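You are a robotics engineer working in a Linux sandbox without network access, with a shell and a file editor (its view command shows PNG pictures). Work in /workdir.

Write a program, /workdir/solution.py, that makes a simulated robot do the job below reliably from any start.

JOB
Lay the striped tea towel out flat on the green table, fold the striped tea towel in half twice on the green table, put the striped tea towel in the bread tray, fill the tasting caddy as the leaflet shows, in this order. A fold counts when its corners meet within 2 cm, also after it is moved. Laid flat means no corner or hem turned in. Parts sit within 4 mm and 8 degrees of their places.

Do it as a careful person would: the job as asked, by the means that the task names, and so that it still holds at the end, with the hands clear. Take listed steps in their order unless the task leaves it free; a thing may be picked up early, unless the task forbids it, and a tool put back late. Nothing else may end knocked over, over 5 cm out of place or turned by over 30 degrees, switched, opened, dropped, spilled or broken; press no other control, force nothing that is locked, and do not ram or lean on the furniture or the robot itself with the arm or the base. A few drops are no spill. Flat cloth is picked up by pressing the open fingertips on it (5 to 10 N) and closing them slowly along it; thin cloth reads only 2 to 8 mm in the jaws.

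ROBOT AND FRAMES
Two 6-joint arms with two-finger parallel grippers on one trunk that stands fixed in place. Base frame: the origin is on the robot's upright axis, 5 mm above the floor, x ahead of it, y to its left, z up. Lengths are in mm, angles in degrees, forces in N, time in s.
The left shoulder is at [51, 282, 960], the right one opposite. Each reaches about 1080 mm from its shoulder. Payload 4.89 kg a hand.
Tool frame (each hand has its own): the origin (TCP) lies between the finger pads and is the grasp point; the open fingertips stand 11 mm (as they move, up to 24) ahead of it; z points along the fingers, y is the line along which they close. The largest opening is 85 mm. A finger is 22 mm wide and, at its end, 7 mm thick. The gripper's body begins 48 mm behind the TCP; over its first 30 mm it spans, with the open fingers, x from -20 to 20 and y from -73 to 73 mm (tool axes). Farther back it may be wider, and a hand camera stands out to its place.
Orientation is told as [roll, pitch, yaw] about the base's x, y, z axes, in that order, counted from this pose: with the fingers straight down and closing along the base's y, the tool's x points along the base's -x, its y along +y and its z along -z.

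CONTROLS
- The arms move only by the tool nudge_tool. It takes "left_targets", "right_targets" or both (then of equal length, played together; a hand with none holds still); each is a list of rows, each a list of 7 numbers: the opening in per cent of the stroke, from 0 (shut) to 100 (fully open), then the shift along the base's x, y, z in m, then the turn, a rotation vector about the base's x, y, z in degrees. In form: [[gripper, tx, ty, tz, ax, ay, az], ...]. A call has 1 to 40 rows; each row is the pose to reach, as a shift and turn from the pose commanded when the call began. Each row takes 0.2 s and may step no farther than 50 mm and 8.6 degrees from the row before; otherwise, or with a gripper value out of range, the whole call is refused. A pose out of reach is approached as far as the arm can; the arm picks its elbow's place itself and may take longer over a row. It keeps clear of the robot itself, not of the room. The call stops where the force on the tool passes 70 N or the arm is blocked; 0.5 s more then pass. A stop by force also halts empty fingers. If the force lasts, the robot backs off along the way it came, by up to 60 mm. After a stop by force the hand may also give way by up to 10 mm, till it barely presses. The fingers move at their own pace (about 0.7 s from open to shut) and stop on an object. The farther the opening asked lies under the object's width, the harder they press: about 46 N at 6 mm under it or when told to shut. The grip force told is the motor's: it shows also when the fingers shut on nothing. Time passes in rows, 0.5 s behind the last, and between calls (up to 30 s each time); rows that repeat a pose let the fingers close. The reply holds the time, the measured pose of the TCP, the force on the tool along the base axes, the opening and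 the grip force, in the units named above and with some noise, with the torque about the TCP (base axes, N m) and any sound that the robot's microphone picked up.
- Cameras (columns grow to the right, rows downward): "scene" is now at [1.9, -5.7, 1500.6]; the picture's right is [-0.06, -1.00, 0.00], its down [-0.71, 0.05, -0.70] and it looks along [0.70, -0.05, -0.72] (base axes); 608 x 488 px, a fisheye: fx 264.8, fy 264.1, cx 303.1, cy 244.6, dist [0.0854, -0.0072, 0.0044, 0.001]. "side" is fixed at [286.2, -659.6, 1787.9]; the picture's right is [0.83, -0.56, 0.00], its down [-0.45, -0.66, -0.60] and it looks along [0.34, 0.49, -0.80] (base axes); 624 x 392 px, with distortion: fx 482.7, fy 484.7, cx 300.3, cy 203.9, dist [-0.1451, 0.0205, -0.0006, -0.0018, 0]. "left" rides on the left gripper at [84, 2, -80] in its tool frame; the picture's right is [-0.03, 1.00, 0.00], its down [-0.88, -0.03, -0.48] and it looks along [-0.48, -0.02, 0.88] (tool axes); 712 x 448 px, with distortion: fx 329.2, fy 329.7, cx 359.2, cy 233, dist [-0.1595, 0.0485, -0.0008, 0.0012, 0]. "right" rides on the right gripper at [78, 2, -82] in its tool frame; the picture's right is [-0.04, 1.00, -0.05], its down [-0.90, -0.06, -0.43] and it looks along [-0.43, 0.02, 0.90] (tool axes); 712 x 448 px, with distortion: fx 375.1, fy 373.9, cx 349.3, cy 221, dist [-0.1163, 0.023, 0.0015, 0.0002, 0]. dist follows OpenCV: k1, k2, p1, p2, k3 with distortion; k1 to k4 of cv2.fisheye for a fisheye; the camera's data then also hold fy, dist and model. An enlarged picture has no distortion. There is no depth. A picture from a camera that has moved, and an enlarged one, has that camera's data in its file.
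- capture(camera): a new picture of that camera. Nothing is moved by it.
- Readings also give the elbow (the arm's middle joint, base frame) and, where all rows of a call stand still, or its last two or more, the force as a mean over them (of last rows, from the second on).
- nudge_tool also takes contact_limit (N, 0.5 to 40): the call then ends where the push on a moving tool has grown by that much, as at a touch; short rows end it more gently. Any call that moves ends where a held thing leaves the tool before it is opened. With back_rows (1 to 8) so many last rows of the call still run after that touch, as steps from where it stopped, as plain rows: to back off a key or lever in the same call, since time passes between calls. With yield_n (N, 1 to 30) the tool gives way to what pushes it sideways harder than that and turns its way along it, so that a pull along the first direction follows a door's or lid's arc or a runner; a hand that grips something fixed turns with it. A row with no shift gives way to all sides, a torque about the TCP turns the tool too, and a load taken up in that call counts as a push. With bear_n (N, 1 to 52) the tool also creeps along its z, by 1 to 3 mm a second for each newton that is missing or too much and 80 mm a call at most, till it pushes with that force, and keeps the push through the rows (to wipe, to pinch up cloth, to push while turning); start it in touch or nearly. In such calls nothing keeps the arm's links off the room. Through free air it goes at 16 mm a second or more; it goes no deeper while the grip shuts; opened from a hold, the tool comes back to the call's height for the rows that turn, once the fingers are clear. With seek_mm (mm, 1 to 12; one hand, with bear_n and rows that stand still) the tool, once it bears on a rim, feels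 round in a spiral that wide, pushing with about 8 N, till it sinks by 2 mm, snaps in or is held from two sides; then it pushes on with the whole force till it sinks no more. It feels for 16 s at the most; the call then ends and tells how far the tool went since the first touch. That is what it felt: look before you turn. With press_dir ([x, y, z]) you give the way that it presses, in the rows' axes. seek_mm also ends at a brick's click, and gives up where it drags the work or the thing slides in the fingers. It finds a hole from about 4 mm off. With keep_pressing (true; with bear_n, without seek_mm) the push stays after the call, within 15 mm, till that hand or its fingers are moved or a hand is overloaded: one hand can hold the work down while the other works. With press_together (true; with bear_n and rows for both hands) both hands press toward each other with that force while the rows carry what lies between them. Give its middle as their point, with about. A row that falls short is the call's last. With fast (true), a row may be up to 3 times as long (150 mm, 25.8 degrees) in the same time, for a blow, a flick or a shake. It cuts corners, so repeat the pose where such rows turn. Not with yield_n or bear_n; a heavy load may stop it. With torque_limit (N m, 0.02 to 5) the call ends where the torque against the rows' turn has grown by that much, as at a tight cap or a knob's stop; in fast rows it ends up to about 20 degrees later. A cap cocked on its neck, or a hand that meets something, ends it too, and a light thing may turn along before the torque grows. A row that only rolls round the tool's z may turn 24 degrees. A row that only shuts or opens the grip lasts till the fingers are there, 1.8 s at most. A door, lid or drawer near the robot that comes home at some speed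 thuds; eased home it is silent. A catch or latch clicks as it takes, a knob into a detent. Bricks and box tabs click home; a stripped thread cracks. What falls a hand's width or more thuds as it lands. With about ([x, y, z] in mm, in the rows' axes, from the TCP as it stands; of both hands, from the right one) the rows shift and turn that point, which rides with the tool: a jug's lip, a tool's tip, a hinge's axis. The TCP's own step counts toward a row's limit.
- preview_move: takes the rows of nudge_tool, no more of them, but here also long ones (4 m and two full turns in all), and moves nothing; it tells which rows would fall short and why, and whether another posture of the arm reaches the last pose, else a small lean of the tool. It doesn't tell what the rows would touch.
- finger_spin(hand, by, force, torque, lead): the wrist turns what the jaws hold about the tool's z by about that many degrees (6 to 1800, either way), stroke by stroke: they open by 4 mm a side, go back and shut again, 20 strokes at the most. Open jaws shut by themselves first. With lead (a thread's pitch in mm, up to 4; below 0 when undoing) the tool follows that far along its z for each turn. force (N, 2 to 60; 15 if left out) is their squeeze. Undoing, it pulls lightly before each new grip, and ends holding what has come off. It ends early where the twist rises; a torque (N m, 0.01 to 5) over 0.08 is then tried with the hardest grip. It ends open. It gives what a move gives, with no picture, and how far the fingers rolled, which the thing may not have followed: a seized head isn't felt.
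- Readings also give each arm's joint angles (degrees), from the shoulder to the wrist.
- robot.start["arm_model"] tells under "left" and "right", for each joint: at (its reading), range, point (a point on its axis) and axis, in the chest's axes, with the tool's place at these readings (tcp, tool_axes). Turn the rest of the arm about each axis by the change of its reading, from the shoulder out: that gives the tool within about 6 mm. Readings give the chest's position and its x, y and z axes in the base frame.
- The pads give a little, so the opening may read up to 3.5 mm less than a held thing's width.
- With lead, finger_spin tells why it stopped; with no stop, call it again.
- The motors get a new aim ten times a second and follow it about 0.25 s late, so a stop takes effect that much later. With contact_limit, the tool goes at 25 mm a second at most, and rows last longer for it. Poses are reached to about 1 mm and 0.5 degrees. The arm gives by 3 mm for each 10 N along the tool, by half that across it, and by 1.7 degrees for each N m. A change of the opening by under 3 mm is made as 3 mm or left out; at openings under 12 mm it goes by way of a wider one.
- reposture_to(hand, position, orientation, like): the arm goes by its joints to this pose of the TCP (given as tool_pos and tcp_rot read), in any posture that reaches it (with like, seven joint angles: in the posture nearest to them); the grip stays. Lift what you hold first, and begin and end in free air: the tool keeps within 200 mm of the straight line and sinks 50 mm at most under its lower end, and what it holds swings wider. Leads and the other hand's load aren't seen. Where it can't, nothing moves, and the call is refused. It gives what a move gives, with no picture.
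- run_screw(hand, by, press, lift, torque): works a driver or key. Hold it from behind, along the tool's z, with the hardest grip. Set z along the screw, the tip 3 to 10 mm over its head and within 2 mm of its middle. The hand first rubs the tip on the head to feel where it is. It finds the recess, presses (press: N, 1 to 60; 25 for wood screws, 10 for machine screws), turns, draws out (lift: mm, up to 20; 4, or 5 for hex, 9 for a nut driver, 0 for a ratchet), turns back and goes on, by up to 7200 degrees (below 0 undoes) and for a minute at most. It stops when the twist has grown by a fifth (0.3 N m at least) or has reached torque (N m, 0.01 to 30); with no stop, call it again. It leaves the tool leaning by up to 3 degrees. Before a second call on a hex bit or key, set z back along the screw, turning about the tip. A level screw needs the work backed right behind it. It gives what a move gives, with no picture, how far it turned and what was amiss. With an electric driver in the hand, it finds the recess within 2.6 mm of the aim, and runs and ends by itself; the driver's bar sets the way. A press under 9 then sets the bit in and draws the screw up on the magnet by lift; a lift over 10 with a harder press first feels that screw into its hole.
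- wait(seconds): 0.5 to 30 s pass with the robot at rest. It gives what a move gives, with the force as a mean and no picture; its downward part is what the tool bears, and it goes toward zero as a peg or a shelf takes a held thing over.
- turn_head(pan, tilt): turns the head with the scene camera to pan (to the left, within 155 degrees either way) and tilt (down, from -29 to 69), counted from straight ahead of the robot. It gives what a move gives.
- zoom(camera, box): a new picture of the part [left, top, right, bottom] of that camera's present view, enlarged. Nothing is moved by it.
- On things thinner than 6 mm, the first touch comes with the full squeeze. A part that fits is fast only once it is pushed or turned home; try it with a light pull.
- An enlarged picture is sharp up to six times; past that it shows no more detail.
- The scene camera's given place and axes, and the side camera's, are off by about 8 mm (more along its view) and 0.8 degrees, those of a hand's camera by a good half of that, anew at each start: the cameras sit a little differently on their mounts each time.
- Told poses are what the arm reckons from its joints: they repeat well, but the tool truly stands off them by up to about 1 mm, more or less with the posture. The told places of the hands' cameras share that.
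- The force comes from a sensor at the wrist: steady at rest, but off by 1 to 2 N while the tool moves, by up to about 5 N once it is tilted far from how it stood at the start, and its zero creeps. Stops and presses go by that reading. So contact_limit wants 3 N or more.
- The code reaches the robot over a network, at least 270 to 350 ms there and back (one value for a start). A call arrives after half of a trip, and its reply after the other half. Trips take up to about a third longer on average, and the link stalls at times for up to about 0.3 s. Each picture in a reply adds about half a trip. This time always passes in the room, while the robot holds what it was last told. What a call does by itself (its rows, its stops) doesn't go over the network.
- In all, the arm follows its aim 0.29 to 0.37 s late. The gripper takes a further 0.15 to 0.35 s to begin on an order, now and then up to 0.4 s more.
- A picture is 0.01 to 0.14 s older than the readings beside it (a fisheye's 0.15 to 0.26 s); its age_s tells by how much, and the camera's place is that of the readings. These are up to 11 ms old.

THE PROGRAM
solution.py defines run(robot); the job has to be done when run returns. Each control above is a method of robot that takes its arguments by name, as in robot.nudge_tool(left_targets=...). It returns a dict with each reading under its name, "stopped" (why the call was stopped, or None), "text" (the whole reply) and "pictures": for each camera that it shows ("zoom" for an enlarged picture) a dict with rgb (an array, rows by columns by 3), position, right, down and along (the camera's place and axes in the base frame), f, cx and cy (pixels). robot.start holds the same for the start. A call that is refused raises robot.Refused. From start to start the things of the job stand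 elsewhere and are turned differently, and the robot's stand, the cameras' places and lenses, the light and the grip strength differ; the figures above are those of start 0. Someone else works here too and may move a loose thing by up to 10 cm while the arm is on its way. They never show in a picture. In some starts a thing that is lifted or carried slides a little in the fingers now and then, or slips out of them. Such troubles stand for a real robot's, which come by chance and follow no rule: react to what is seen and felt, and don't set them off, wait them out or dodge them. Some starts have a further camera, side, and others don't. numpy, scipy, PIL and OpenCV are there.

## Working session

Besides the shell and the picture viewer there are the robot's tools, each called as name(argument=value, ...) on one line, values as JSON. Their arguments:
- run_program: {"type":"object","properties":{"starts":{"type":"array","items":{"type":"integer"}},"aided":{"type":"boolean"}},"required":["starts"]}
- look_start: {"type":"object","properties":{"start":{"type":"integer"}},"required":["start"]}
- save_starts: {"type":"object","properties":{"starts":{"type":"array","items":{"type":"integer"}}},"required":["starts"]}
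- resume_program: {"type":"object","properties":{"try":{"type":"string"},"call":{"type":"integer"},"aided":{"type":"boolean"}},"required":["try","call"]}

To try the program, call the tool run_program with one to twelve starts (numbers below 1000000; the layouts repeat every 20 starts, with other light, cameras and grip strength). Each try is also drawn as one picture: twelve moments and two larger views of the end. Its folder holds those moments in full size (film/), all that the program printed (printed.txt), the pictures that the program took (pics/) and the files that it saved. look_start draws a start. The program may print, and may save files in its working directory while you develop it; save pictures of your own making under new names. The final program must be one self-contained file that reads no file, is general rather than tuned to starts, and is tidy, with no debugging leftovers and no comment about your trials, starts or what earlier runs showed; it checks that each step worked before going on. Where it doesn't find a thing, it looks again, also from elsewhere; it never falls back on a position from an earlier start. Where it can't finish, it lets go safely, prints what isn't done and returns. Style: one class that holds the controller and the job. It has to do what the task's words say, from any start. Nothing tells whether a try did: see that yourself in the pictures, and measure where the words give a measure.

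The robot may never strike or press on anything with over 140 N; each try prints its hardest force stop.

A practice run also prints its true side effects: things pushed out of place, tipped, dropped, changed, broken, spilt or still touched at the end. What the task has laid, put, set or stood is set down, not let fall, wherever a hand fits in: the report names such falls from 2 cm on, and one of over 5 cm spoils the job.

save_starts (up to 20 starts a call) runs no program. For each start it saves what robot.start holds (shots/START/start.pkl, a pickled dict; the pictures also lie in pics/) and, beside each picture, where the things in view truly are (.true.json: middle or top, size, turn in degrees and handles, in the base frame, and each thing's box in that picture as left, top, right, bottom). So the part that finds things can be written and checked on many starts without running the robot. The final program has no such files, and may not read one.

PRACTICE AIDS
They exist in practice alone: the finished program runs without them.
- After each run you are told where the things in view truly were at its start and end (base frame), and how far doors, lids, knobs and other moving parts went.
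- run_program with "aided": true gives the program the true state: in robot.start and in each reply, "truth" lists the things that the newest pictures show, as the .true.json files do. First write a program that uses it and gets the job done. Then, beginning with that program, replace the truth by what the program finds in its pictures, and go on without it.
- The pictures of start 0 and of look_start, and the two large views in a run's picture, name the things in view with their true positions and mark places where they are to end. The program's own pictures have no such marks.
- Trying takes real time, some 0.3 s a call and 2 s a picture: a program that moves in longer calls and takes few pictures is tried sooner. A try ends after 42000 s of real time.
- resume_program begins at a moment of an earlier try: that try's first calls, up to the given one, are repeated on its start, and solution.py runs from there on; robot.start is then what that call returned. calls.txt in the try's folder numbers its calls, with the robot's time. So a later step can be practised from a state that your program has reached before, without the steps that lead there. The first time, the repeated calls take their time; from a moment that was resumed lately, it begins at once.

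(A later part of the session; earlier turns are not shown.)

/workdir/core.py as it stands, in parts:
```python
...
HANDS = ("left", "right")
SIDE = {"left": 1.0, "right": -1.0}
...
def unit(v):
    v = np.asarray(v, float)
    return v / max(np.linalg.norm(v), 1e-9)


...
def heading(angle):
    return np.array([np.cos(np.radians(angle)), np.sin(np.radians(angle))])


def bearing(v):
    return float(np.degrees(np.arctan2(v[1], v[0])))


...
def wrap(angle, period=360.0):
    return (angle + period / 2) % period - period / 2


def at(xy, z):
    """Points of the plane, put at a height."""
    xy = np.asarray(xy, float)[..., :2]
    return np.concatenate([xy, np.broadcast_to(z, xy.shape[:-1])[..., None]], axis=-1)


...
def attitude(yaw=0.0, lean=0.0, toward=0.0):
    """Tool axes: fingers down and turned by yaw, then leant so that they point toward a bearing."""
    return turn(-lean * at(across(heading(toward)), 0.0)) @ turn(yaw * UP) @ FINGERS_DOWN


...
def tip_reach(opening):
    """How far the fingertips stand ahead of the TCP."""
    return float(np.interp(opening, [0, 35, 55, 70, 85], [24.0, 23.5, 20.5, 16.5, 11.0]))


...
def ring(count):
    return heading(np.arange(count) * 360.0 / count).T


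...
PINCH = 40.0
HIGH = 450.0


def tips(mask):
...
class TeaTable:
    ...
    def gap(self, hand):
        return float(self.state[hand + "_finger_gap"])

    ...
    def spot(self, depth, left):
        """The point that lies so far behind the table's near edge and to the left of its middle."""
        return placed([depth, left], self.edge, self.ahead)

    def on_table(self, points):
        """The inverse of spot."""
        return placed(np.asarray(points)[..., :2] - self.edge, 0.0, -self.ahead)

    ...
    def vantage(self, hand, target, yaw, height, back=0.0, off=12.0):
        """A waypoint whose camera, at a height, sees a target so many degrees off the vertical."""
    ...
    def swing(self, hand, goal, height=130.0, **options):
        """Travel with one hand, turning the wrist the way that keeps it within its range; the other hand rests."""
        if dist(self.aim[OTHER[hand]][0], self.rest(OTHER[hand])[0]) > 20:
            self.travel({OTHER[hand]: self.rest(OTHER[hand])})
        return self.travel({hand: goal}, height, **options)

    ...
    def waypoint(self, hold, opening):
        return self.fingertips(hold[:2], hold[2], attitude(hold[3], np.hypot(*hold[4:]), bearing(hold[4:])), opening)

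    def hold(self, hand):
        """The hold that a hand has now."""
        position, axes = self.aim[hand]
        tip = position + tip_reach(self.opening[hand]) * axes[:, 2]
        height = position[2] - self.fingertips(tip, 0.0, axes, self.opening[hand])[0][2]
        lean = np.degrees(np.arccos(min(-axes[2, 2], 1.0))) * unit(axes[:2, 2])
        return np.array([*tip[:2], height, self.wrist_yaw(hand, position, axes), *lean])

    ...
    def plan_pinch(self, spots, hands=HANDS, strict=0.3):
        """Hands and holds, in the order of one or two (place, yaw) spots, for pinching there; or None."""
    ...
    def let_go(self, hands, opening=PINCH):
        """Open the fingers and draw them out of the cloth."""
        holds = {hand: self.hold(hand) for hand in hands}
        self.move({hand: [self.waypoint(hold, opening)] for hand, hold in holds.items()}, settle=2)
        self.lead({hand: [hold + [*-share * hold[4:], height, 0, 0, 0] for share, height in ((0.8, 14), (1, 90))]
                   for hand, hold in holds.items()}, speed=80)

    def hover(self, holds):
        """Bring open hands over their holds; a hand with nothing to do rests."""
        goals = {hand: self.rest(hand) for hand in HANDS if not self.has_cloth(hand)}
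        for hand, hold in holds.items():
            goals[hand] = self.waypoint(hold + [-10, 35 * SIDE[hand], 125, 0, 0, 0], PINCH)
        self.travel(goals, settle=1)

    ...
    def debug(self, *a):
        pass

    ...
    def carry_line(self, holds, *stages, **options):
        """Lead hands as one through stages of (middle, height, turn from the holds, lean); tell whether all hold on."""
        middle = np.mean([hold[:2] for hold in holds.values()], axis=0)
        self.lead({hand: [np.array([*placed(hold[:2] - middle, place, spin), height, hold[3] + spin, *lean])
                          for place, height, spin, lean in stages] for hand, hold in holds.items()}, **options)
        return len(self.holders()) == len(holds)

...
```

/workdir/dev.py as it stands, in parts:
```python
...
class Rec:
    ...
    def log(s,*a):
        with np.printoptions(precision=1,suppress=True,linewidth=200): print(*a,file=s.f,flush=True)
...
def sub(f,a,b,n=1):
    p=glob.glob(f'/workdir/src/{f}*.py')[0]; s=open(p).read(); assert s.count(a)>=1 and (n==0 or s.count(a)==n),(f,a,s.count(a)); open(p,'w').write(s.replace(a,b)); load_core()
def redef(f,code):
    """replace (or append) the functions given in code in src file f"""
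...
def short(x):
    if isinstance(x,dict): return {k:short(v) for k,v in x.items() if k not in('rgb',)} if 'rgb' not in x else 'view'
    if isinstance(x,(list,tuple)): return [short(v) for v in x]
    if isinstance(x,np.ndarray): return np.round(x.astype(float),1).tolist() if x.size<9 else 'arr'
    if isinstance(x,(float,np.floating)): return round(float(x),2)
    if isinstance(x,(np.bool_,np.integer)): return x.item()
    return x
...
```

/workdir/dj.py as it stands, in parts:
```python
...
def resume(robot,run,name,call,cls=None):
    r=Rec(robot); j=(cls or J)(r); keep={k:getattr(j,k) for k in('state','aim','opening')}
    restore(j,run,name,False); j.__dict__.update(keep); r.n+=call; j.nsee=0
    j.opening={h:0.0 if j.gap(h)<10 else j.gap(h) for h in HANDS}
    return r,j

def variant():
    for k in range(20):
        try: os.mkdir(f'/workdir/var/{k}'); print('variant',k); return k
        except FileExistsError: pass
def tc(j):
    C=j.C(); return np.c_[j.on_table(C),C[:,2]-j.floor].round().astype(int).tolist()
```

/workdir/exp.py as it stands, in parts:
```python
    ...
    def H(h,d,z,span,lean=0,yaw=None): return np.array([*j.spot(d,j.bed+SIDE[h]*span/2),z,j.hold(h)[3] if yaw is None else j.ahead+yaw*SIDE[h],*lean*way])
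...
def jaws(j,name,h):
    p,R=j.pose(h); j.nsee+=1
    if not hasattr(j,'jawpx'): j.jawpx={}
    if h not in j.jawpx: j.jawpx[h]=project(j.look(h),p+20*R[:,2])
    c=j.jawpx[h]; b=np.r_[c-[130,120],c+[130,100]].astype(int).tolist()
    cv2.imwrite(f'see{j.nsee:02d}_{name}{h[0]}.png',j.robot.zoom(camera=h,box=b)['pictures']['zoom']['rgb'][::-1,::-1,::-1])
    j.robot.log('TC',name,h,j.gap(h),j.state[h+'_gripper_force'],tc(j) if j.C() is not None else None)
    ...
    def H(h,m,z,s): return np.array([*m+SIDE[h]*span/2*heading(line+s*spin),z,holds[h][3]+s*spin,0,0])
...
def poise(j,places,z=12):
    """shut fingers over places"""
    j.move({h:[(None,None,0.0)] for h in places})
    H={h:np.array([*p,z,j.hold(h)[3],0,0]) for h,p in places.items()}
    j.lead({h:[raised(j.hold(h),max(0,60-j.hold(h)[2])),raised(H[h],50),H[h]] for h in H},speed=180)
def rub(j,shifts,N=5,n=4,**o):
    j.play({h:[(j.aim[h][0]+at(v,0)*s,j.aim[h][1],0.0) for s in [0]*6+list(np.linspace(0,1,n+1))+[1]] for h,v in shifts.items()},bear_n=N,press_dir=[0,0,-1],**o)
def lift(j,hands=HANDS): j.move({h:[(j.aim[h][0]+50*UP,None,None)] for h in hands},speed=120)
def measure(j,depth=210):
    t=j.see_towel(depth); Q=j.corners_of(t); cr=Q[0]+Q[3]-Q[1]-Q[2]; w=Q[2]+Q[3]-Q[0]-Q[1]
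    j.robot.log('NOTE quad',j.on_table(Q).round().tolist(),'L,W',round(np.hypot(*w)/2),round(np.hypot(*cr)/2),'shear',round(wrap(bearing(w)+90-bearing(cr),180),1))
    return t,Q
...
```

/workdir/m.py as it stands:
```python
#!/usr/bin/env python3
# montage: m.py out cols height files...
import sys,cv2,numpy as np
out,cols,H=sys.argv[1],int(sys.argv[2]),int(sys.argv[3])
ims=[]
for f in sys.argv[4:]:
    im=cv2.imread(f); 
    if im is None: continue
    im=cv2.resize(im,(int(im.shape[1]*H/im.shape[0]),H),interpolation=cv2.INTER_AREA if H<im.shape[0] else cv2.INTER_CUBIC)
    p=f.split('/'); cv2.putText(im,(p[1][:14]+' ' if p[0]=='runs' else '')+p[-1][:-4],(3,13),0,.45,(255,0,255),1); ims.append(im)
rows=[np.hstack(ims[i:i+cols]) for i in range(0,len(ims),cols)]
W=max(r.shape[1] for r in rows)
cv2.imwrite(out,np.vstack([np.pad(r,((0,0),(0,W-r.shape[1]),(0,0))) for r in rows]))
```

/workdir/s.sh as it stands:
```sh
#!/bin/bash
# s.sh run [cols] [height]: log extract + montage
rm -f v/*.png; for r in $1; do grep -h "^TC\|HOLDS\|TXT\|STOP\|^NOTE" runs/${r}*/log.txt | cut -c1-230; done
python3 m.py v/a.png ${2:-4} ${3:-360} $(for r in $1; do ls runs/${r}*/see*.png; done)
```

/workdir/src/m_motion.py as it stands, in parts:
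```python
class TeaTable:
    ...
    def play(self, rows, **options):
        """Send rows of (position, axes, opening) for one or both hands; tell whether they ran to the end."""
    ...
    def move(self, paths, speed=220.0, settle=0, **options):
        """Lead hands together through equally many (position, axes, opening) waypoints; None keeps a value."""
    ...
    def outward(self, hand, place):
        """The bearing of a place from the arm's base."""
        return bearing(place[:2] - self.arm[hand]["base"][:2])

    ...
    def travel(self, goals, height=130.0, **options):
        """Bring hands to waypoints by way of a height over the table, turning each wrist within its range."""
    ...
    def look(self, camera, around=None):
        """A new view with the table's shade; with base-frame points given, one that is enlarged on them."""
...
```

resume_program(try="029_start38", call=188, aided=true)

```text
start 38: the program ran to its end; ended at 586 s after 21 calls; force stops 0; side effects: none; picture: runs/030_start38/film.png
truly, at the start (base frame, mm): striped tea towel middle [777.0, 68.0, 767.0], its own corners [[897.0, 78.0, 748.0], [808.0, 113.0, 748.0], [634.0, 13.0, 748.0], [756.0, 102.0, 796.0]], 20% lying open; green table top [875.0, 84.0, 747.0], turned -89.0 degrees; bread tray top [832.0, 305.0, 752.0], turned -40.0 degrees; strawberry jam jar middle [769.0, -78.0, 770.0], turned -179.0 degrees; spoon pot middle [978.0, -132.0, 773.0], turned -140.0 degrees; marmalade jar middle [649.0, -251.0, 770.0], turned 150.0 degrees; spoon pot middle [934.0, -218.0, 773.0], turned -142.0 degrees; blueberry jam jar middle [634.0, -329.0, 770.0], turned -149.0 degrees; spoon pot middle [1053.0, -334.0, 773.0], turned -164.0 degrees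; plain mini bagel middle [635.0, -407.0, 758.0], turned -106.0 degrees
truly, at the end (base frame, mm): striped tea towel middle [687.0, 28.0, 754.0], its own corners [[636.0, -80.0, 759.0], [637.0, -65.0, 748.0], [605.0, -55.0, 748.0], [636.0, -70.0, 748.0]], 27% lying open; green table top [875.0, 84.0, 747.0], turned -89.0 degrees; bread tray top [828.0, 362.0, 752.0], turned -38.0 degrees; strawberry jam jar middle [704.0, -327.0, 770.0], turned 164.0 degrees; spoon pot middle [707.0, -268.0, 773.0], turned 175.0 degrees; marmalade jar middle [649.0, -251.0, 770.0], turned 150.0 degrees; spoon pot middle [934.0, -218.0, 773.0], turned -142.0 degrees; blueberry jam jar middle [634.0, -329.0, 770.0], turned -149.0 degrees; spoon pot middle [1053.0, -334.0, 773.0], turned -164.0 degrees; tasting caddy middle [829.0, -254.0, 759.0], turned -59.0 degrees; bread tray middle [828.0, 362.0, 762.0], turned -38.0 degrees
variant 0
```

resume_program(try="029_start38", call=188, aided=true)

```text
start 38: the program ran to its end; ended at 576 s after 18 calls; force stops 0; side effects: none; picture: runs/031_start38/film.png
truly, at the start (base frame, mm): striped tea towel middle [777.0, 68.0, 767.0], its own corners [[897.0, 78.0, 748.0], [808.0, 113.0, 748.0], [634.0, 13.0, 748.0], [756.0, 102.0, 796.0]], 20% lying open; green table top [875.0, 84.0, 747.0], turned -89.0 degrees; bread tray top [832.0, 305.0, 752.0], turned -40.0 degrees; strawberry jam jar middle [769.0, -78.0, 770.0], turned -179.0 degrees; spoon pot middle [978.0, -132.0, 773.0], turned -140.0 degrees; marmalade jar middle [649.0, -251.0, 770.0], turned 150.0 degrees; spoon pot middle [934.0, -218.0, 773.0], turned -142.0 degrees; blueberry jam jar middle [634.0, -329.0, 770.0], turned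 -149.0 degrees; spoon pot middle [1053.0, -334.0, 773.0], turned -164.0 degrees; plain mini bagel middle [635.0, -407.0, 758.0], turned -106.0 degrees
truly, at the end (base frame, mm): striped tea towel middle [689.0, 26.0, 754.0], its own corners [[626.0, -67.0, 760.0], [634.0, -75.0, 749.0], [622.0, -75.0, 748.0], [620.0, -55.0, 752.0]], 26% lying open; green table top [875.0, 84.0, 747.0], turned -89.0 degrees; bread tray top [828.0, 362.0, 752.0], turned -38.0 degrees; strawberry jam jar middle [704.0, -327.0, 770.0], turned 164.0 degrees; spoon pot middle [707.0, -268.0, 773.0], turned 175.0 degrees; marmalade jar middle [649.0, -251.0, 770.0], turned 150.0 degrees; spoon pot middle [934.0, -218.0, 773.0], turned -142.0 degrees; blueberry jam jar middle [634.0, -329.0, 770.0], turned -149.0 degrees; spoon pot middle [1053.0, -334.0, 773.0], turned -164.0 degrees; tasting caddy middle [829.0, -254.0, 759.0], turned -59.0 degrees; bread tray middle [828.0, 362.0, 762.0], turned -38.0 degrees
variant 1
```

resume_program(try="029_start38", call=188, aided=true)

```text
start 38: the program ran to its end; ended at 586 s after 21 calls; force stops 0; side effects: none; picture: runs/032_start38/film.png
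truly, at the start (base frame, mm): striped tea towel middle [777.0, 68.0, 767.0], its own corners [[897.0, 78.0, 748.0], [808.0, 113.0, 748.0], [634.0, 13.0, 748.0], [756.0, 102.0, 796.0]], 20% lying open; green table top [875.0, 84.0, 747.0], turned -89.0 degrees; bread tray top [832.0, 305.0, 752.0], turned -40.0 degrees; strawberry jam jar middle [769.0, -78.0, 770.0], turned -179.0 degrees; spoon pot middle [978.0, -132.0, 773.0], turned -140.0 degrees; marmalade jar middle [649.0, -251.0, 770.0], turned 150.0 degrees; spoon pot middle [934.0, -218.0, 773.0], turned -142.0 degrees; blueberry jam jar middle [634.0, -329.0, 770.0], turned -149.0 degrees; spoon pot middle [1053.0, -334.0, 773.0], turned -164.0 degrees; plain mini bagel middle [635.0, -407.0, 758.0], turned -106.0 degrees
truly, at the end (base frame, mm): striped tea towel middle [685.0, 24.0, 755.0], its own corners [[637.0, -79.0, 759.0], [636.0, -77.0, 749.0], [625.0, -77.0, 748.0], [622.0, -68.0, 750.0]], 25% lying open; green table top [875.0, 84.0, 747.0], turned -89.0 degrees; bread tray top [828.0, 362.0, 752.0], turned -38.0 degrees; strawberry jam jar middle [704.0, -327.0, 770.0], turned 164.0 degrees; spoon pot middle [707.0, -268.0, 773.0], turned 175.0 degrees; marmalade jar middle [649.0, -251.0, 770.0], turned 150.0 degrees; spoon pot middle [934.0, -218.0, 773.0], turned -142.0 degrees; blueberry jam jar middle [634.0, -329.0, 770.0], turned -149.0 degrees; spoon pot middle [1053.0, -334.0, 773.0], turned -164.0 degrees; tasting caddy middle [829.0, -254.0, 759.0], turned -59.0 degrees; bread tray middle [828.0, 362.0, 762.0], turned -38.0 degrees
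variant 2
```

```bash
cd /workdir; ./s.sh "030 031 032" 4 380;  python3 m.py v/a.png 4 380 runs/030*/see01*.png runs/03[012]*/see02*.png; grep STATE runs/03*/log.txt;  grep -c ">> pinch" runs/03*/log.txt
```

```text
TC top [[54, 95, 5], [50, -188, 3], [53, -193, 2], [54, 83, 1]] [0.5, 762.0]
NOTE quad [[49.0, 95.0], [47.0, -200.0], [254.0, -201.0], [253.0, 97.0]] L,W 205 296 shear 0.2
TC up [[41, -42, 83], [56, -50, 81], [64, -56, 50], [55, -49, 80]] [[231, -48, 188, 1, 0, 0], [67, -51, 189, 2, 9, 0]] [3.1, 3.6]
TC laid [[59, -159, 12], [60, -144, 1], [28, -134, 1], [59, -149, 1]] [[170, 32, 4, 91, -35, -5], [170, -133, 5, 91, -32, 6]] [3.6, 3.6]
TC top [[59, -159, 12], [60, -144, 1], [28, -134, 1], [59, -149, 1]] [0.27, 773.0]
NOTE quad [[37.0, 58.0], [24.0, -158.0], [200.0, -149.0], [181.0, 51.0]] L,W 160 208 shear -0.4
TC top [[54, 95, 5], [50, -188, 3], [53, -193, 2], [54, 83, 1]] [0.5, 762.0]
NOTE quad [[50.0, 95.0], [47.0, -200.0], [254.0, -200.0], [253.0, 97.0]] L,W 205 296 shear 0.4
TC up [[46, -39, 85], [51, -56, 82], [44, -62, 72], [71, -60, 71]] [[232, -49, 193, 2, -3, 0], [67, -49, 195, 1, 7, 0]] [2.9, 3.1]
TC laid [[51, -147, 13], [57, -154, 2], [45, -154, 1], [43, -134, 4]] [[170, 32, 4, 91, -35, -5], [170, -133, 4, 91, -32, 6]] [2.9, 3.1]
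TC top [[49, -146, 13], [57, -154, 2], [45, -154, 1], [43, -134, 5]] [0.26, 774.0]
NOTE quad [[41.0, 53.0], [34.0, -159.0], [189.0, -156.0], [183.0, 50.0]] L,W 149 209 shear 0.2
TC top [[54, 95, 5], [50, -188, 3], [53, -193, 2], [54, 83, 1]] [0.5, 762.0]
NOTE quad [[49.0, 95.0], [47.0, -200.0], [254.0, -200.0], [253.0, 97.0]] L,W 205 296 shear 0.4
TC up [[51, -30, 81], [66, -54, 84], [60, -59, 70], [70, -51, 70]] [[231, -48, 187, 2, -1, 0], [66, -50, 189, 1, 9, 1]] [1.7, 3.1]
TC laid [[62, -155, 10], [59, -154, 1], [48, -154, 1], [47, -145, 3]] [[170, 32, 4, 91, -35, -5], [170, -133, 4, 91, -32, 6]] [1.7, 3.6]
TC top [[60, -158, 12], [59, -156, 2], [48, -156, 1], [45, -147, 3]] [0.25, 774.0]
NOTE quad [[33.0, 47.0], [34.0, -162.0], [197.0, -152.0], [174.0, 45.0]] L,W 152 203 shear -2.1
runs/030_start38/log.txt:STATE see01 call 193
runs/030_start38/log.txt:STATE see02 call 209
runs/031_start38/log.txt:STATE see01 call 193
runs/031_start38/log.txt:STATE see02 call 206
runs/032_start38/log.txt:STATE see01 call 193
runs/032_start38/log.txt:STATE see02 call 209
runs/030_start38/log.txt:3
runs/031_start38/log.txt:1
runs/032_start38/log.txt:3
```

View /workdir/v/a.png

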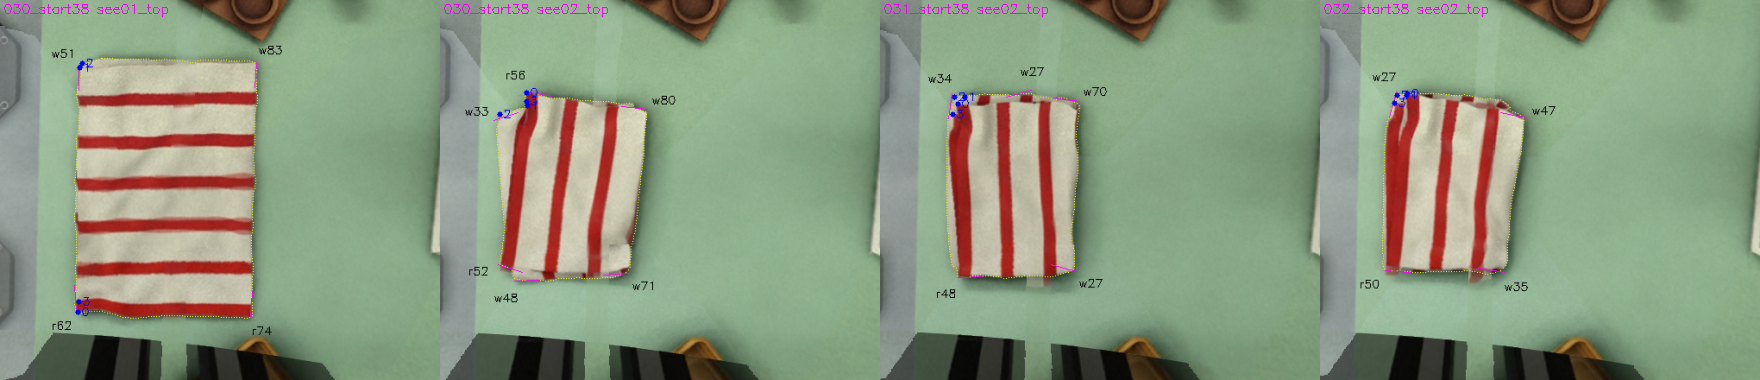

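```bash
cd /workdir && cat > e.py <<'E'
from dev import *
redef('q_','''
    def take_overhang(self, lefts):
        """Grip cloth that stands over the table's near edge by its faces, which leaves no crease."""
        def lower_tip(hand, depth, height, opening):
            axes = attitude(self.ahead - SIDE[hand] * 90, EDGE_LEAN, self.ahead)
            upward = axes[:, 1] * np.sign(axes[2, 1])
            tip = at(self.spot(depth, lefts[hand]), self.floor + height)
            return tip + opening / 2 * upward - tip_reach(opening) * axes[:, 2], axes, opening

        def through(*stages, **options):
            return self.move({hand: [lower_tip(hand, *stage) for stage in stages] for hand in lefts}, **options)

        if not self.travel({hand: lower_tip(hand, -45, 40, 76.0) for hand in lefts}):
            return False
        through((-45, -36, 76.0), (-16, -36, 76.0), speed=120)
        through((-4, -36, 76.0), speed=25, contact_limit=4)
        through((-4, 4, 76.0), speed=60)
        through(*[(-3, 6, opening) for opening in (66.0, 56.0, 46.0, 36.0, 26.0, 16.0, 0.0)], settle=2)
        return all(self.gap(hand) > 0.4 for hand in lefts)
''')
sub('d_','HIGH = 450.0\n','HIGH = 450.0\nEDGE_LEAN = 48.0\n')
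E
python3 e.py; cat >> exp.py <<'E'
def scoop2(j,tips,d=30.,op=46.,hands=HANDS,N=8):
    spots=[(p+(d-op/2)*heading(b),b+90) for p,b in tips]
    if len(tips)==2: spots=[(s,y if heading(y)@(o[0]-s)>0 else y+180) for (s,y),o in zip(spots,spots[::-1])]
    holds=j.plan_pinch(spots,hands,strict=3); j.robot.log('HOLDS',short(holds))
    j.hover(holds)
    j.move({h:[j.waypoint(holds[h]+[0,0,z,0,0,0],op) for z in (50,18)] for h in holds},speed=120)
    rows={h:[(*j.aim[h],op)]*7+[(j.aim[h][0]+at(heading(b),0)*(op-6)/2*s,j.aim[h][1],op*(1-o)) for s,o in ((.17,.15),(.35,.3),(.52,.45),(.7,.6),(1,1),(1,1),(1,1))] for h,(p,b) in zip(holds,tips)}
    j.play(rows,bear_n=N,press_dir=[0,0,-1]); j.debug('scooped')
    return {h:j.hold(h) for h in holds}
E
cat > solution.py <<'E'
import sys
sys.path.insert(0,'/workdir')
from exp import *
def run(robot):
    r,j=resume(robot,'031_start38','see02',206); j.film=0; v=variant()
    t,Q=measure(j,130); u=unit(Q[3]-Q[2]); b=bearing(u)+90; mid,ang,l,w=j.tray; f=heading(ang+90); rim=mid-(w/2-5)*f; Z=np.zeros(2)
    r.log('NOTE tray',j.tray)
    if v==0: holds=scoop2(j,[((Q[2]+Q[3])/2,b)],hands=['left'])
    if v==1: holds=scoop2(j,[(Q[3]-25*u,b),(Q[2]+25*u,b)])
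    if v==2:
        a=heading(j.ahead); poise(j,{'left':Q[0]+40*a-25*u,'right':Q[1]+40*a+25*u},20)
        rub(j,{h:-(j.on_table(q)[0]+26)*a for h,q in zip(HANDS,Q)},6,6); lift(j); j.debug('dragged'); t,Q=measure(j,130)
        j.take_overhang({'left':j.on_table(Q[0])[1]-22,'right':j.on_table(Q[1])[1]+28}); j.debug('taken'); holds={h:j.hold(h) for h in HANDS}; b=j.ahead+180
    for h in holds: jaws(j,'held',h)
    m=np.mean([H[:2] for H in holds.values()],0); spin=wrap(bearing(f)-b-180)
    j.carry_line(holds,(m,170,0,Z),speed=80,settle=1); j.debug('up')
    j.carry_line(holds,*[(m+s*(rim-35*f-m),170,s*spin,Z) for s in (.33,.66,1)],(rim-35*f,128,spin,Z),speed=100,settle=2); j.debug('hang')
    j.carry_line(holds,*[(rim+s*f,z,spin,Z) for s,z in ((30,100),(80,50),(120,22),(w-45,12))],speed=70,settle=1); j.debug('laid')
    j.let_go(list(holds),20.)
    j.swing('left',j.vantage('left',mid,j.outward('left',mid),300,0,12),settle=1)
    cv2.imwrite('see99.png',j.look('left',at(mid+170*ring(8),j.floor))['rgb'][...,::-1]); r.log('TC end',tc(j))
E
rm -rf var/*
```

```text
(no output)
```

resume_program(try="031_start38", call=206, aided=true)

```text
start 38: the program ran to its end; ended at 619 s after 21 calls; force stops 0; side effects: none; picture: runs/033_start38/film.png
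truly, at the start (base frame, mm): striped tea towel middle [777.0, 68.0, 767.0], its own corners [[897.0, 78.0, 748.0], [808.0, 113.0, 748.0], [634.0, 13.0, 748.0], [756.0, 102.0, 796.0]], 20% lying open; green table top [875.0, 84.0, 747.0], turned -89.0 degrees; bread tray top [832.0, 305.0, 752.0], turned -40.0 degrees; strawberry jam jar middle [769.0, -78.0, 770.0], turned -179.0 degrees; spoon pot middle [978.0, -132.0, 773.0], turned -140.0 degrees; marmalade jar middle [649.0, -251.0, 770.0], turned 150.0 degrees; spoon pot middle [934.0, -218.0, 773.0], turned -142.0 degrees; blueberry jam jar middle [634.0, -329.0, 770.0], turned -149.0 degrees; spoon pot middle [1053.0, -334.0, 773.0], turned -164.0 degrees; plain mini bagel middle [635.0, -407.0, 758.0], turned -106.0 degrees
truly, at the end (base frame, mm): striped tea towel middle [826.0, 372.0, 761.0], its own corners [[931.0, 410.0, 770.0], [933.0, 397.0, 753.0], [948.0, 388.0, 753.0], [927.0, 400.0, 759.0]], 26% lying open; green table top [875.0, 84.0, 747.0], turned -89.0 degrees; bread tray top [828.0, 362.0, 752.0], turned -38.0 degrees; strawberry jam jar middle [704.0, -327.0, 770.0], turned 164.0 degrees; spoon pot middle [707.0, -268.0, 773.0], turned 175.0 degrees; marmalade jar middle [649.0, -251.0, 770.0], turned 150.0 degrees; spoon pot middle [934.0, -218.0, 773.0], turned -142.0 degrees; blueberry jam jar middle [634.0, -329.0, 770.0], turned -149.0 degrees; spoon pot middle [1053.0, -334.0, 773.0], turned -164.0 degrees; bread tray middle [828.0, 362.0, 762.0], turned -38.0 degrees; folded yellow t-shirt middle [800.0, 659.0, 796.0]; folded yellow t-shirt middle [806.0, 659.0, 776.0]; green tea mini bagel middle [656.0, -543.0, 758.0], turned 2.0 degrees; folded yellow t-shirt middle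 [799.0, 664.0, 757.0]; plain mini bagel middle [635.0, -407.0, 758.0], turned -106.0 degrees; collar middle [689.0, -616.0, 755.0], turned 142.0 degrees
variant 0
```

resume_program(try="031_start38", call=206, aided=true)

```text
start 38: the program ran to its end; ended at 622 s after 23 calls; force stops 0; side effects: none; picture: runs/034_start38/film.png
truly, at the start (base frame, mm): striped tea towel middle [777.0, 68.0, 767.0], its own corners [[897.0, 78.0, 748.0], [808.0, 113.0, 748.0], [634.0, 13.0, 748.0], [756.0, 102.0, 796.0]], 20% lying open; green table top [875.0, 84.0, 747.0], turned -89.0 degrees; bread tray top [832.0, 305.0, 752.0], turned -40.0 degrees; strawberry jam jar middle [769.0, -78.0, 770.0], turned -179.0 degrees; spoon pot middle [978.0, -132.0, 773.0], turned -140.0 degrees; marmalade jar middle [649.0, -251.0, 770.0], turned 150.0 degrees; spoon pot middle [934.0, -218.0, 773.0], turned -142.0 degrees; blueberry jam jar middle [634.0, -329.0, 770.0], turned -149.0 degrees; spoon pot middle [1053.0, -334.0, 773.0], turned -164.0 degrees; plain mini bagel middle [635.0, -407.0, 758.0], turned -106.0 degrees
truly, at the end (base frame, mm): striped tea towel middle [945.0, 250.0, 769.0], its own corners [[1058.0, 276.0, 751.0], [1022.0, 312.0, 749.0], [1036.0, 321.0, 748.0], [1035.0, 275.0, 748.0]], 19% lying open; green table top [875.0, 84.0, 747.0], turned -89.0 degrees; bread tray top [828.0, 362.0, 752.0], turned -38.0 degrees; strawberry jam jar middle [704.0, -327.0, 770.0], turned 164.0 degrees; spoon pot middle [707.0, -268.0, 773.0], turned 175.0 degrees; marmalade jar middle [649.0, -251.0, 770.0], turned 150.0 degrees; spoon pot middle [934.0, -218.0, 773.0], turned -142.0 degrees; blueberry jam jar middle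 [634.0, -329.0, 770.0], turned -149.0 degrees; spoon pot middle [1053.0, -334.0, 773.0], turned -164.0 degrees; bread tray middle [828.0, 362.0, 762.0], turned -38.0 degrees; folded yellow t-shirt middle [800.0, 659.0, 796.0]; folded yellow t-shirt middle [806.0, 659.0, 776.0]; green tea mini bagel middle [656.0, -543.0, 758.0], turned 2.0 degrees; folded yellow t-shirt middle [799.0, 664.0, 757.0]; plain mini bagel middle [635.0, -407.0, 758.0], turned -106.0 degrees; collar middle [689.0, -616.0, 755.0], turned 142.0 degrees
variant 1
```

resume_program(try="031_start38", call=206, aided=true)

```text
start 38: the program crashed; ended at 622 s after 25 calls; force stops 0; side effects: tea towel is still touched; picture: runs/035_start38/film.png
truly, at the start (base frame, mm): striped tea towel middle [777.0, 68.0, 767.0], its own corners [[897.0, 78.0, 748.0], [808.0, 113.0, 748.0], [634.0, 13.0, 748.0], [756.0, 102.0, 796.0]], 20% lying open; green table top [875.0, 84.0, 747.0], turned -89.0 degrees; bread tray top [832.0, 305.0, 752.0], turned -40.0 degrees; strawberry jam jar middle [769.0, -78.0, 770.0], turned -179.0 degrees; spoon pot middle [978.0, -132.0, 773.0], turned -140.0 degrees; marmalade jar middle [649.0, -251.0, 770.0], turned 150.0 degrees; spoon pot middle [934.0, -218.0, 773.0], turned -142.0 degrees; blueberry jam jar middle [634.0, -329.0, 770.0], turned -149.0 degrees; spoon pot middle [1053.0, -334.0, 773.0], turned -164.0 degrees; plain mini bagel middle [635.0, -407.0, 758.0], turned -106.0 degrees
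truly, at the end (base frame, mm): striped tea towel middle [879.0, 229.0, 889.0], its own corners [[931.0, 256.0, 948.0], [951.0, 260.0, 944.0], [940.0, 249.0, 954.0], [924.0, 252.0, 942.0]], 11% lying open; green table top [875.0, 84.0, 747.0], turned -89.0 degrees; bread tray top [828.0, 362.0, 752.0], turned -38.0 degrees; strawberry jam jar middle [704.0, -327.0, 770.0], turned 164.0 degrees; spoon pot middle [707.0, -268.0, 773.0], turned 175.0 degrees; marmalade jar middle [649.0, -251.0, 770.0], turned 150.0 degrees; spoon pot middle [934.0, -218.0, 773.0], turned -142.0 degrees; blueberry jam jar middle [634.0, -329.0, 770.0], turned -149.0 degrees; spoon pot middle [1053.0, -334.0, 773.0], turned -164.0 degrees; bread tray middle [828.0, 362.0, 762.0], turned -38.0 degrees; leaflet middle [1146.0, -82.0, 871.0], turned -84.0 degrees
variant 2
Traceback (most recent call last):
  File "solution.py", line 17, in run
    j.carry_line(holds,*[(m+s*(rim-35*f-m),170,s*spin,Z) for s in (.33,.66,1)],(rim-35*f,128,spin,Z),speed=100,settle=2); j.debug('hang')
    ~~~~~~~~~~~~^^^^^^^^^^^^^^^^^^^^^^^^^^^^^^^^^^^^^^^^^^^^^^^^^^^^^^^^^^^^^^^^^^^^^^^^^^^^^^^^^^^^^^^^^^^^^^^^^^^^^^^^
  File "/workdir/core.py", line 1329, in carry_line
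    self.lead({hand: [np.array([*placed(hold[:2] - middle, place, spin), height, hold[3] + spin, *lean])
    ~~~~~~~~~^^^^^^^^^^^^^^^^^^^^^^^^^^^^^^^^^^^^^^^^^^^^^^^^^^^^^^^^^^^^^^^^^^^^^^^^^^^^^^^^^^^^^^^^^^^
  File "/workdir/core.py", line 998, in lead
    return self.move(paths, **options) and self.arrived({hand: path[-1] for hand, path in paths.items()})
           ~~~~~~~~~^^^^^^^^^^^^^^^^^^
  File "/workdir/core.py", line 543, in move
    return self.play({hand: rows[hand] + rows[hand][-1:] * settle for hand in rows}, **options)
           ~~~~~~~~~^^^^^^^^^^^^^^^^^^^^^^^^^^^^^^^^^^^^^^^^^^^^^^^^^^^^^^^^^^^^^^^^^^^^^^^^^^^
  File "/workdir/core.py", line 516, in play
    self.state.update(self.robot.nudge_tool(**targets, **options))
                      ~~~~~~~~~~~~~~~~~~~~~^^^^^^^^^^^^^^^^^^^^^^
  File "/workdir/dev.py", line 21, in call
    t=time.time(); r=getattr(s._r,name)(**kw); s.n+=1
                     ~~~~~~~~~~~~~~~~~~^^^^^^
Refused: row 1 steps farther than a row can; nothing moved
```

```bash
cd /workdir; ./s.sh "033 034 035" 4 380;  python3 m.py v/a.png 5 300 runs/03[345]*/see*held*.png runs/03[345]*/see99.png runs/035*/see02*.png; grep -h "nudge" runs/035*/log.txt | sed -n 6,14p | cut -c1-200
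```

```text
TC top [[49, -146, 13], [57, -154, 2], [45, -154, 1], [43, -134, 5]] [0.26, 774.0]
NOTE quad [[41.0, 53.0], [34.0, -159.0], [188.0, -156.0], [184.0, 49.0]] L,W 149 209 shear -0.0
NOTE tray (array([830.4, 365.8]), 49.807952880859375, 255.1114501953125, 207.9875946044922)
HOLDS {'left': [754.2, 28.1, 0.0, -87.7, 0.0, -0.0]}
TC scooped [[53, -152, 13], [59, -160, 2], [47, -161, 1], [46, -140, 5]] [[161, -54, 3, -88, 0, 0], [-106, -606, 312, 0, 0, 0]] [3.1, 85.2]
TC held left 3.1 35.3 [[53, -152, 13], [59, -160, 2], [47, -161, 1], [46, -140, 5]]
TC up [[149, -138, 54], [191, -116, 25], [195, -110, 15], [181, -116, 45]] [[159, -54, 166, -88, 0, 0], [-106, -606, 312, 0, 0, 0]] [3.1, 85.2]
TC hang [[445, 233, 19], [393, 260, 2], [383, 261, 1], [408, 251, 8]] [[362, 194, 128, 50, 0, 0], [-106, -606, 312, 0, 0, 0]] [2.9, 85.2]
TC laid [[363, 325, 22], [365, 312, 6], [380, 303, 6], [358, 315, 12]] [[213, 325, 12, 50, 0, 0], [-106, -606, 312, 0, 0, 0]] [3.1, 85.2]
TC end [[363, 325, 23], [365, 312, 6], [380, 303, 6], [359, 315, 12]]
TC top [[49, -146, 13], [57, -154, 2], [45, -154, 1], [43, -134, 5]] [0.26, 774.0]
NOTE quad [[41.0, 53.0], [34.0, -159.0], [189.0, -156.0], [183.0, 49.0]] L,W 149 209 shear -0.1
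NOTE tray (array([830.4, 365.8]), 49.807952880859375, 255.1114501953125, 207.9875946044922)
HOLDS {'left': [750.7, 105.7, 0.0, -87.3, 0.0, -0.0], 'right': [757.9, -49.5, 0.0, 92.7, -0.0, 0.0]}
TC scooped [[47, -145, 14], [56, -152, 2], [45, -152, 1], [43, -132, 5]] [[158, 23, 4, -87, 0, 0], [162, -131, 4, 93, 0, 0]] [4.1, 4.1]
TC held left 4.1 16.1 [[47, -145, 14], [56, -152, 2], [45, -152, 1], [43, -132, 5]]
TC held right 4.1 15.9 [[47, -145, 14], [56, -152, 2], [45, -152, 1], [43, -132, 5]]
TC up [[150, -139, 53], [163, -144, 46], [165, -147, 40], [160, -121, 45]] [[157, 24, 166, -87, -1, 0], [161, -131, 166, 93, 0, 0]] [4.1, 4.1]
#220 nudge_tool t=602.2 real=102 L[36] [807.1, 209.8, 941.3] [-45, -34, 35] F[0.4, 1.3, -1.1] g4.1 R[36] [937.3, 225.6, 938.3] [-42, 58, 175] F[-0.5, 0.2, 0.6] g4.1  TXT right hand out of reach, approached as far as the arm can: r
TC hang [[419, 132, 96], [425, 169, 83], [428, 171, 81], [399, 152, 78]] [[253, 118, 170, 21, 48, -24], [383, 155, 170, 198, 50, 44]] [4.1, 4.1]
#222 nudge_tool t=604.1 real=115 L[26] [806.8, 215.3, 934.7] [-49, -33, 38] F[0.1, 1.4, -0.3] g4.1 R[26] [935.4, 227.5, 936.8] [-41, 58, 176] F[0.0, 0.7, 0.9] g4.1  TXT right hand out of reach, approached as far as the arm can: ro
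TC laid [[422, 136, 95], [426, 175, 83], [429, 177, 81], [399, 158, 77]] [[253, 123, 164, 23, 51, -25], [381, 157, 168, 199, 50, 44]] [4.1, 4.1]
TC end [[487, 189, 4], [452, 225, 2], [466, 234, 1], [464, 188, 1]]
TC top [[49, -146, 13], [57, -154, 2], [45, -154, 1], [43, -134, 5]] [0.26, 774.0]
NOTE quad [[41.0, 53.0], [34.0, -159.0], [188.0, -156.0], [184.0, 50.0]] L,W 148 209 shear 0.4
NOTE tray (array([830.4, 365.8]), 49.807952880859375, 255.1114501953125, 207.9875946044922)
TC dragged [[-13, -147, 9], [-3, -155, 0], [-12, -155, -7], [-16, -134, -4]] [[15, 28, 50, -89, 0, 0], [13, -134, 52, 91, 0, 0]] [0.0, 0.0]
TC top [[-13, -147, 9], [-3, -155, 0], [-12, -155, -7], [-16, -134, -4]] [0.25, 774.0]
NOTE quad [[0.0, 52.0], [1.0, -160.0], [130.0, -154.0], [115.0, 53.0]] L,W 122 210 shear -0.6
TC taken [[-13, -147, 19], [-4, -154, 9], [-16, -154, 16], [-17, -134, 21]] [[-2, 30, 3, -89, 49, 1], [-3, -132, 4, 91, 49, 1]] [3.6, 3.1]
TC held left 3.6 80.5 [[-13, -147, 19], [-4, -154, 9], [-16, -154, 16], [-17, -134, 21]]
TC held right 3.1 80.8 [[-13, -147, 19], [-4, -154, 9], [-16, -154, 16], [-17, -134, 21]]
TC up [[-6, -147, 183], [-5, -154, 167], [-9, -155, 184], [-8, -134, 188]] [[-4, 30, 168, -89, 14, 1], [-3, -132, 167, 91, 14, 0]] [3.6, 3.1]
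#230 nudge_tool t=621.1 real=133 L[40] [786.9, 205.5, 940.5] [-35, -48, 42] F[3.4, 3.1, -2.0] g3.6 R[40] [918.2, 248.7, 940.6] [-34, 56, -174] F[-3.5, -0.8, 2.4] g2.9  TXT right hand out of reach, approached as far as the arm can:
#217 nudge_tool t=594.9 real=35 L[11] [705.3, 134.6, 1055.0] [0, 0, -89] F[0.8, 0.9, 0.5] g13.9 R[11] [712.1, -74.0, 1053.9] [0, 0, 91] F[-0.4, 0.6, 0.0] g13.9 
#220 nudge_tool t=599.0 real=39 L[9] [543.3, 108.8, 825.7] [48, 0, -89] F[0.0, 1.2, 0.9] g76.3 R[9] [546.3, -53.7, 825.6] [-48, 0, 91] F[-0.2, 0.9, 1.6] g75.6 
#221 nudge_tool t=601.2 real=41 L[6] [572.0, 108.5, 749.4] [48, 0, -89] F[-0.1, 1.1, 0.6] g76.3 R[6] [575.5, -53.4, 748.7] [-48, 0, 91] F[-0.5, 1.0, 1.2] g75.6 
#222 nudge_tool t=602.7 real=43 L[3] [584.1, 109.1, 748.9] [48, 0, -89] F[0.1, 1.0, 0.6] g76.3 R[3] [587.4, -53.3, 748.8] [-48, 0, 91] F[-0.7, 0.7, 1.0] g75.6 {'contact_limit': 4}
#223 nudge_tool t=604.6 real=47 L[4] [584.0, 108.9, 789.3] [48, 0, -89] F[0.1, 1.2, 0.2] g76.3 R[4] [587.4, -53.2, 789.4] [-48, 0, 91] F[-0.1, 1.1, 0.9] g75.6 
#224 nudge_tool t=607.3 real=57 L[9] [553.5, 107.7, 771.8] [49, 0, -89] F[2.0, 1.4, 7.0] g3.6 R[9] [556.0, -53.7, 772.2] [-49, 0, 91] F[1.1, 0.2, 7.1] g3.1 
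#228 nudge_tool t=612.6 real=85 L[13] [564.3, 108.3, 940.1] [14, 0, -89] F[0.5, 0.9, 0.1] g3.6 R[13] [567.9, -53.6, 939.4] [-14, 0, 91] F[-0.1, 0.6, 0.4] g3.1 
#230 nudge_tool t=621.1 real=133 L[40] [786.9, 205.5, 940.5] [-35, -48, 42] F[3.4, 3.1, -2.0] g3.6 R[40] [918.2, 248.7, 940.6] [-34, 56, -174] F[-3.5, -0.8, 2.4] g2.9  TXT right hand out of reach, app
```

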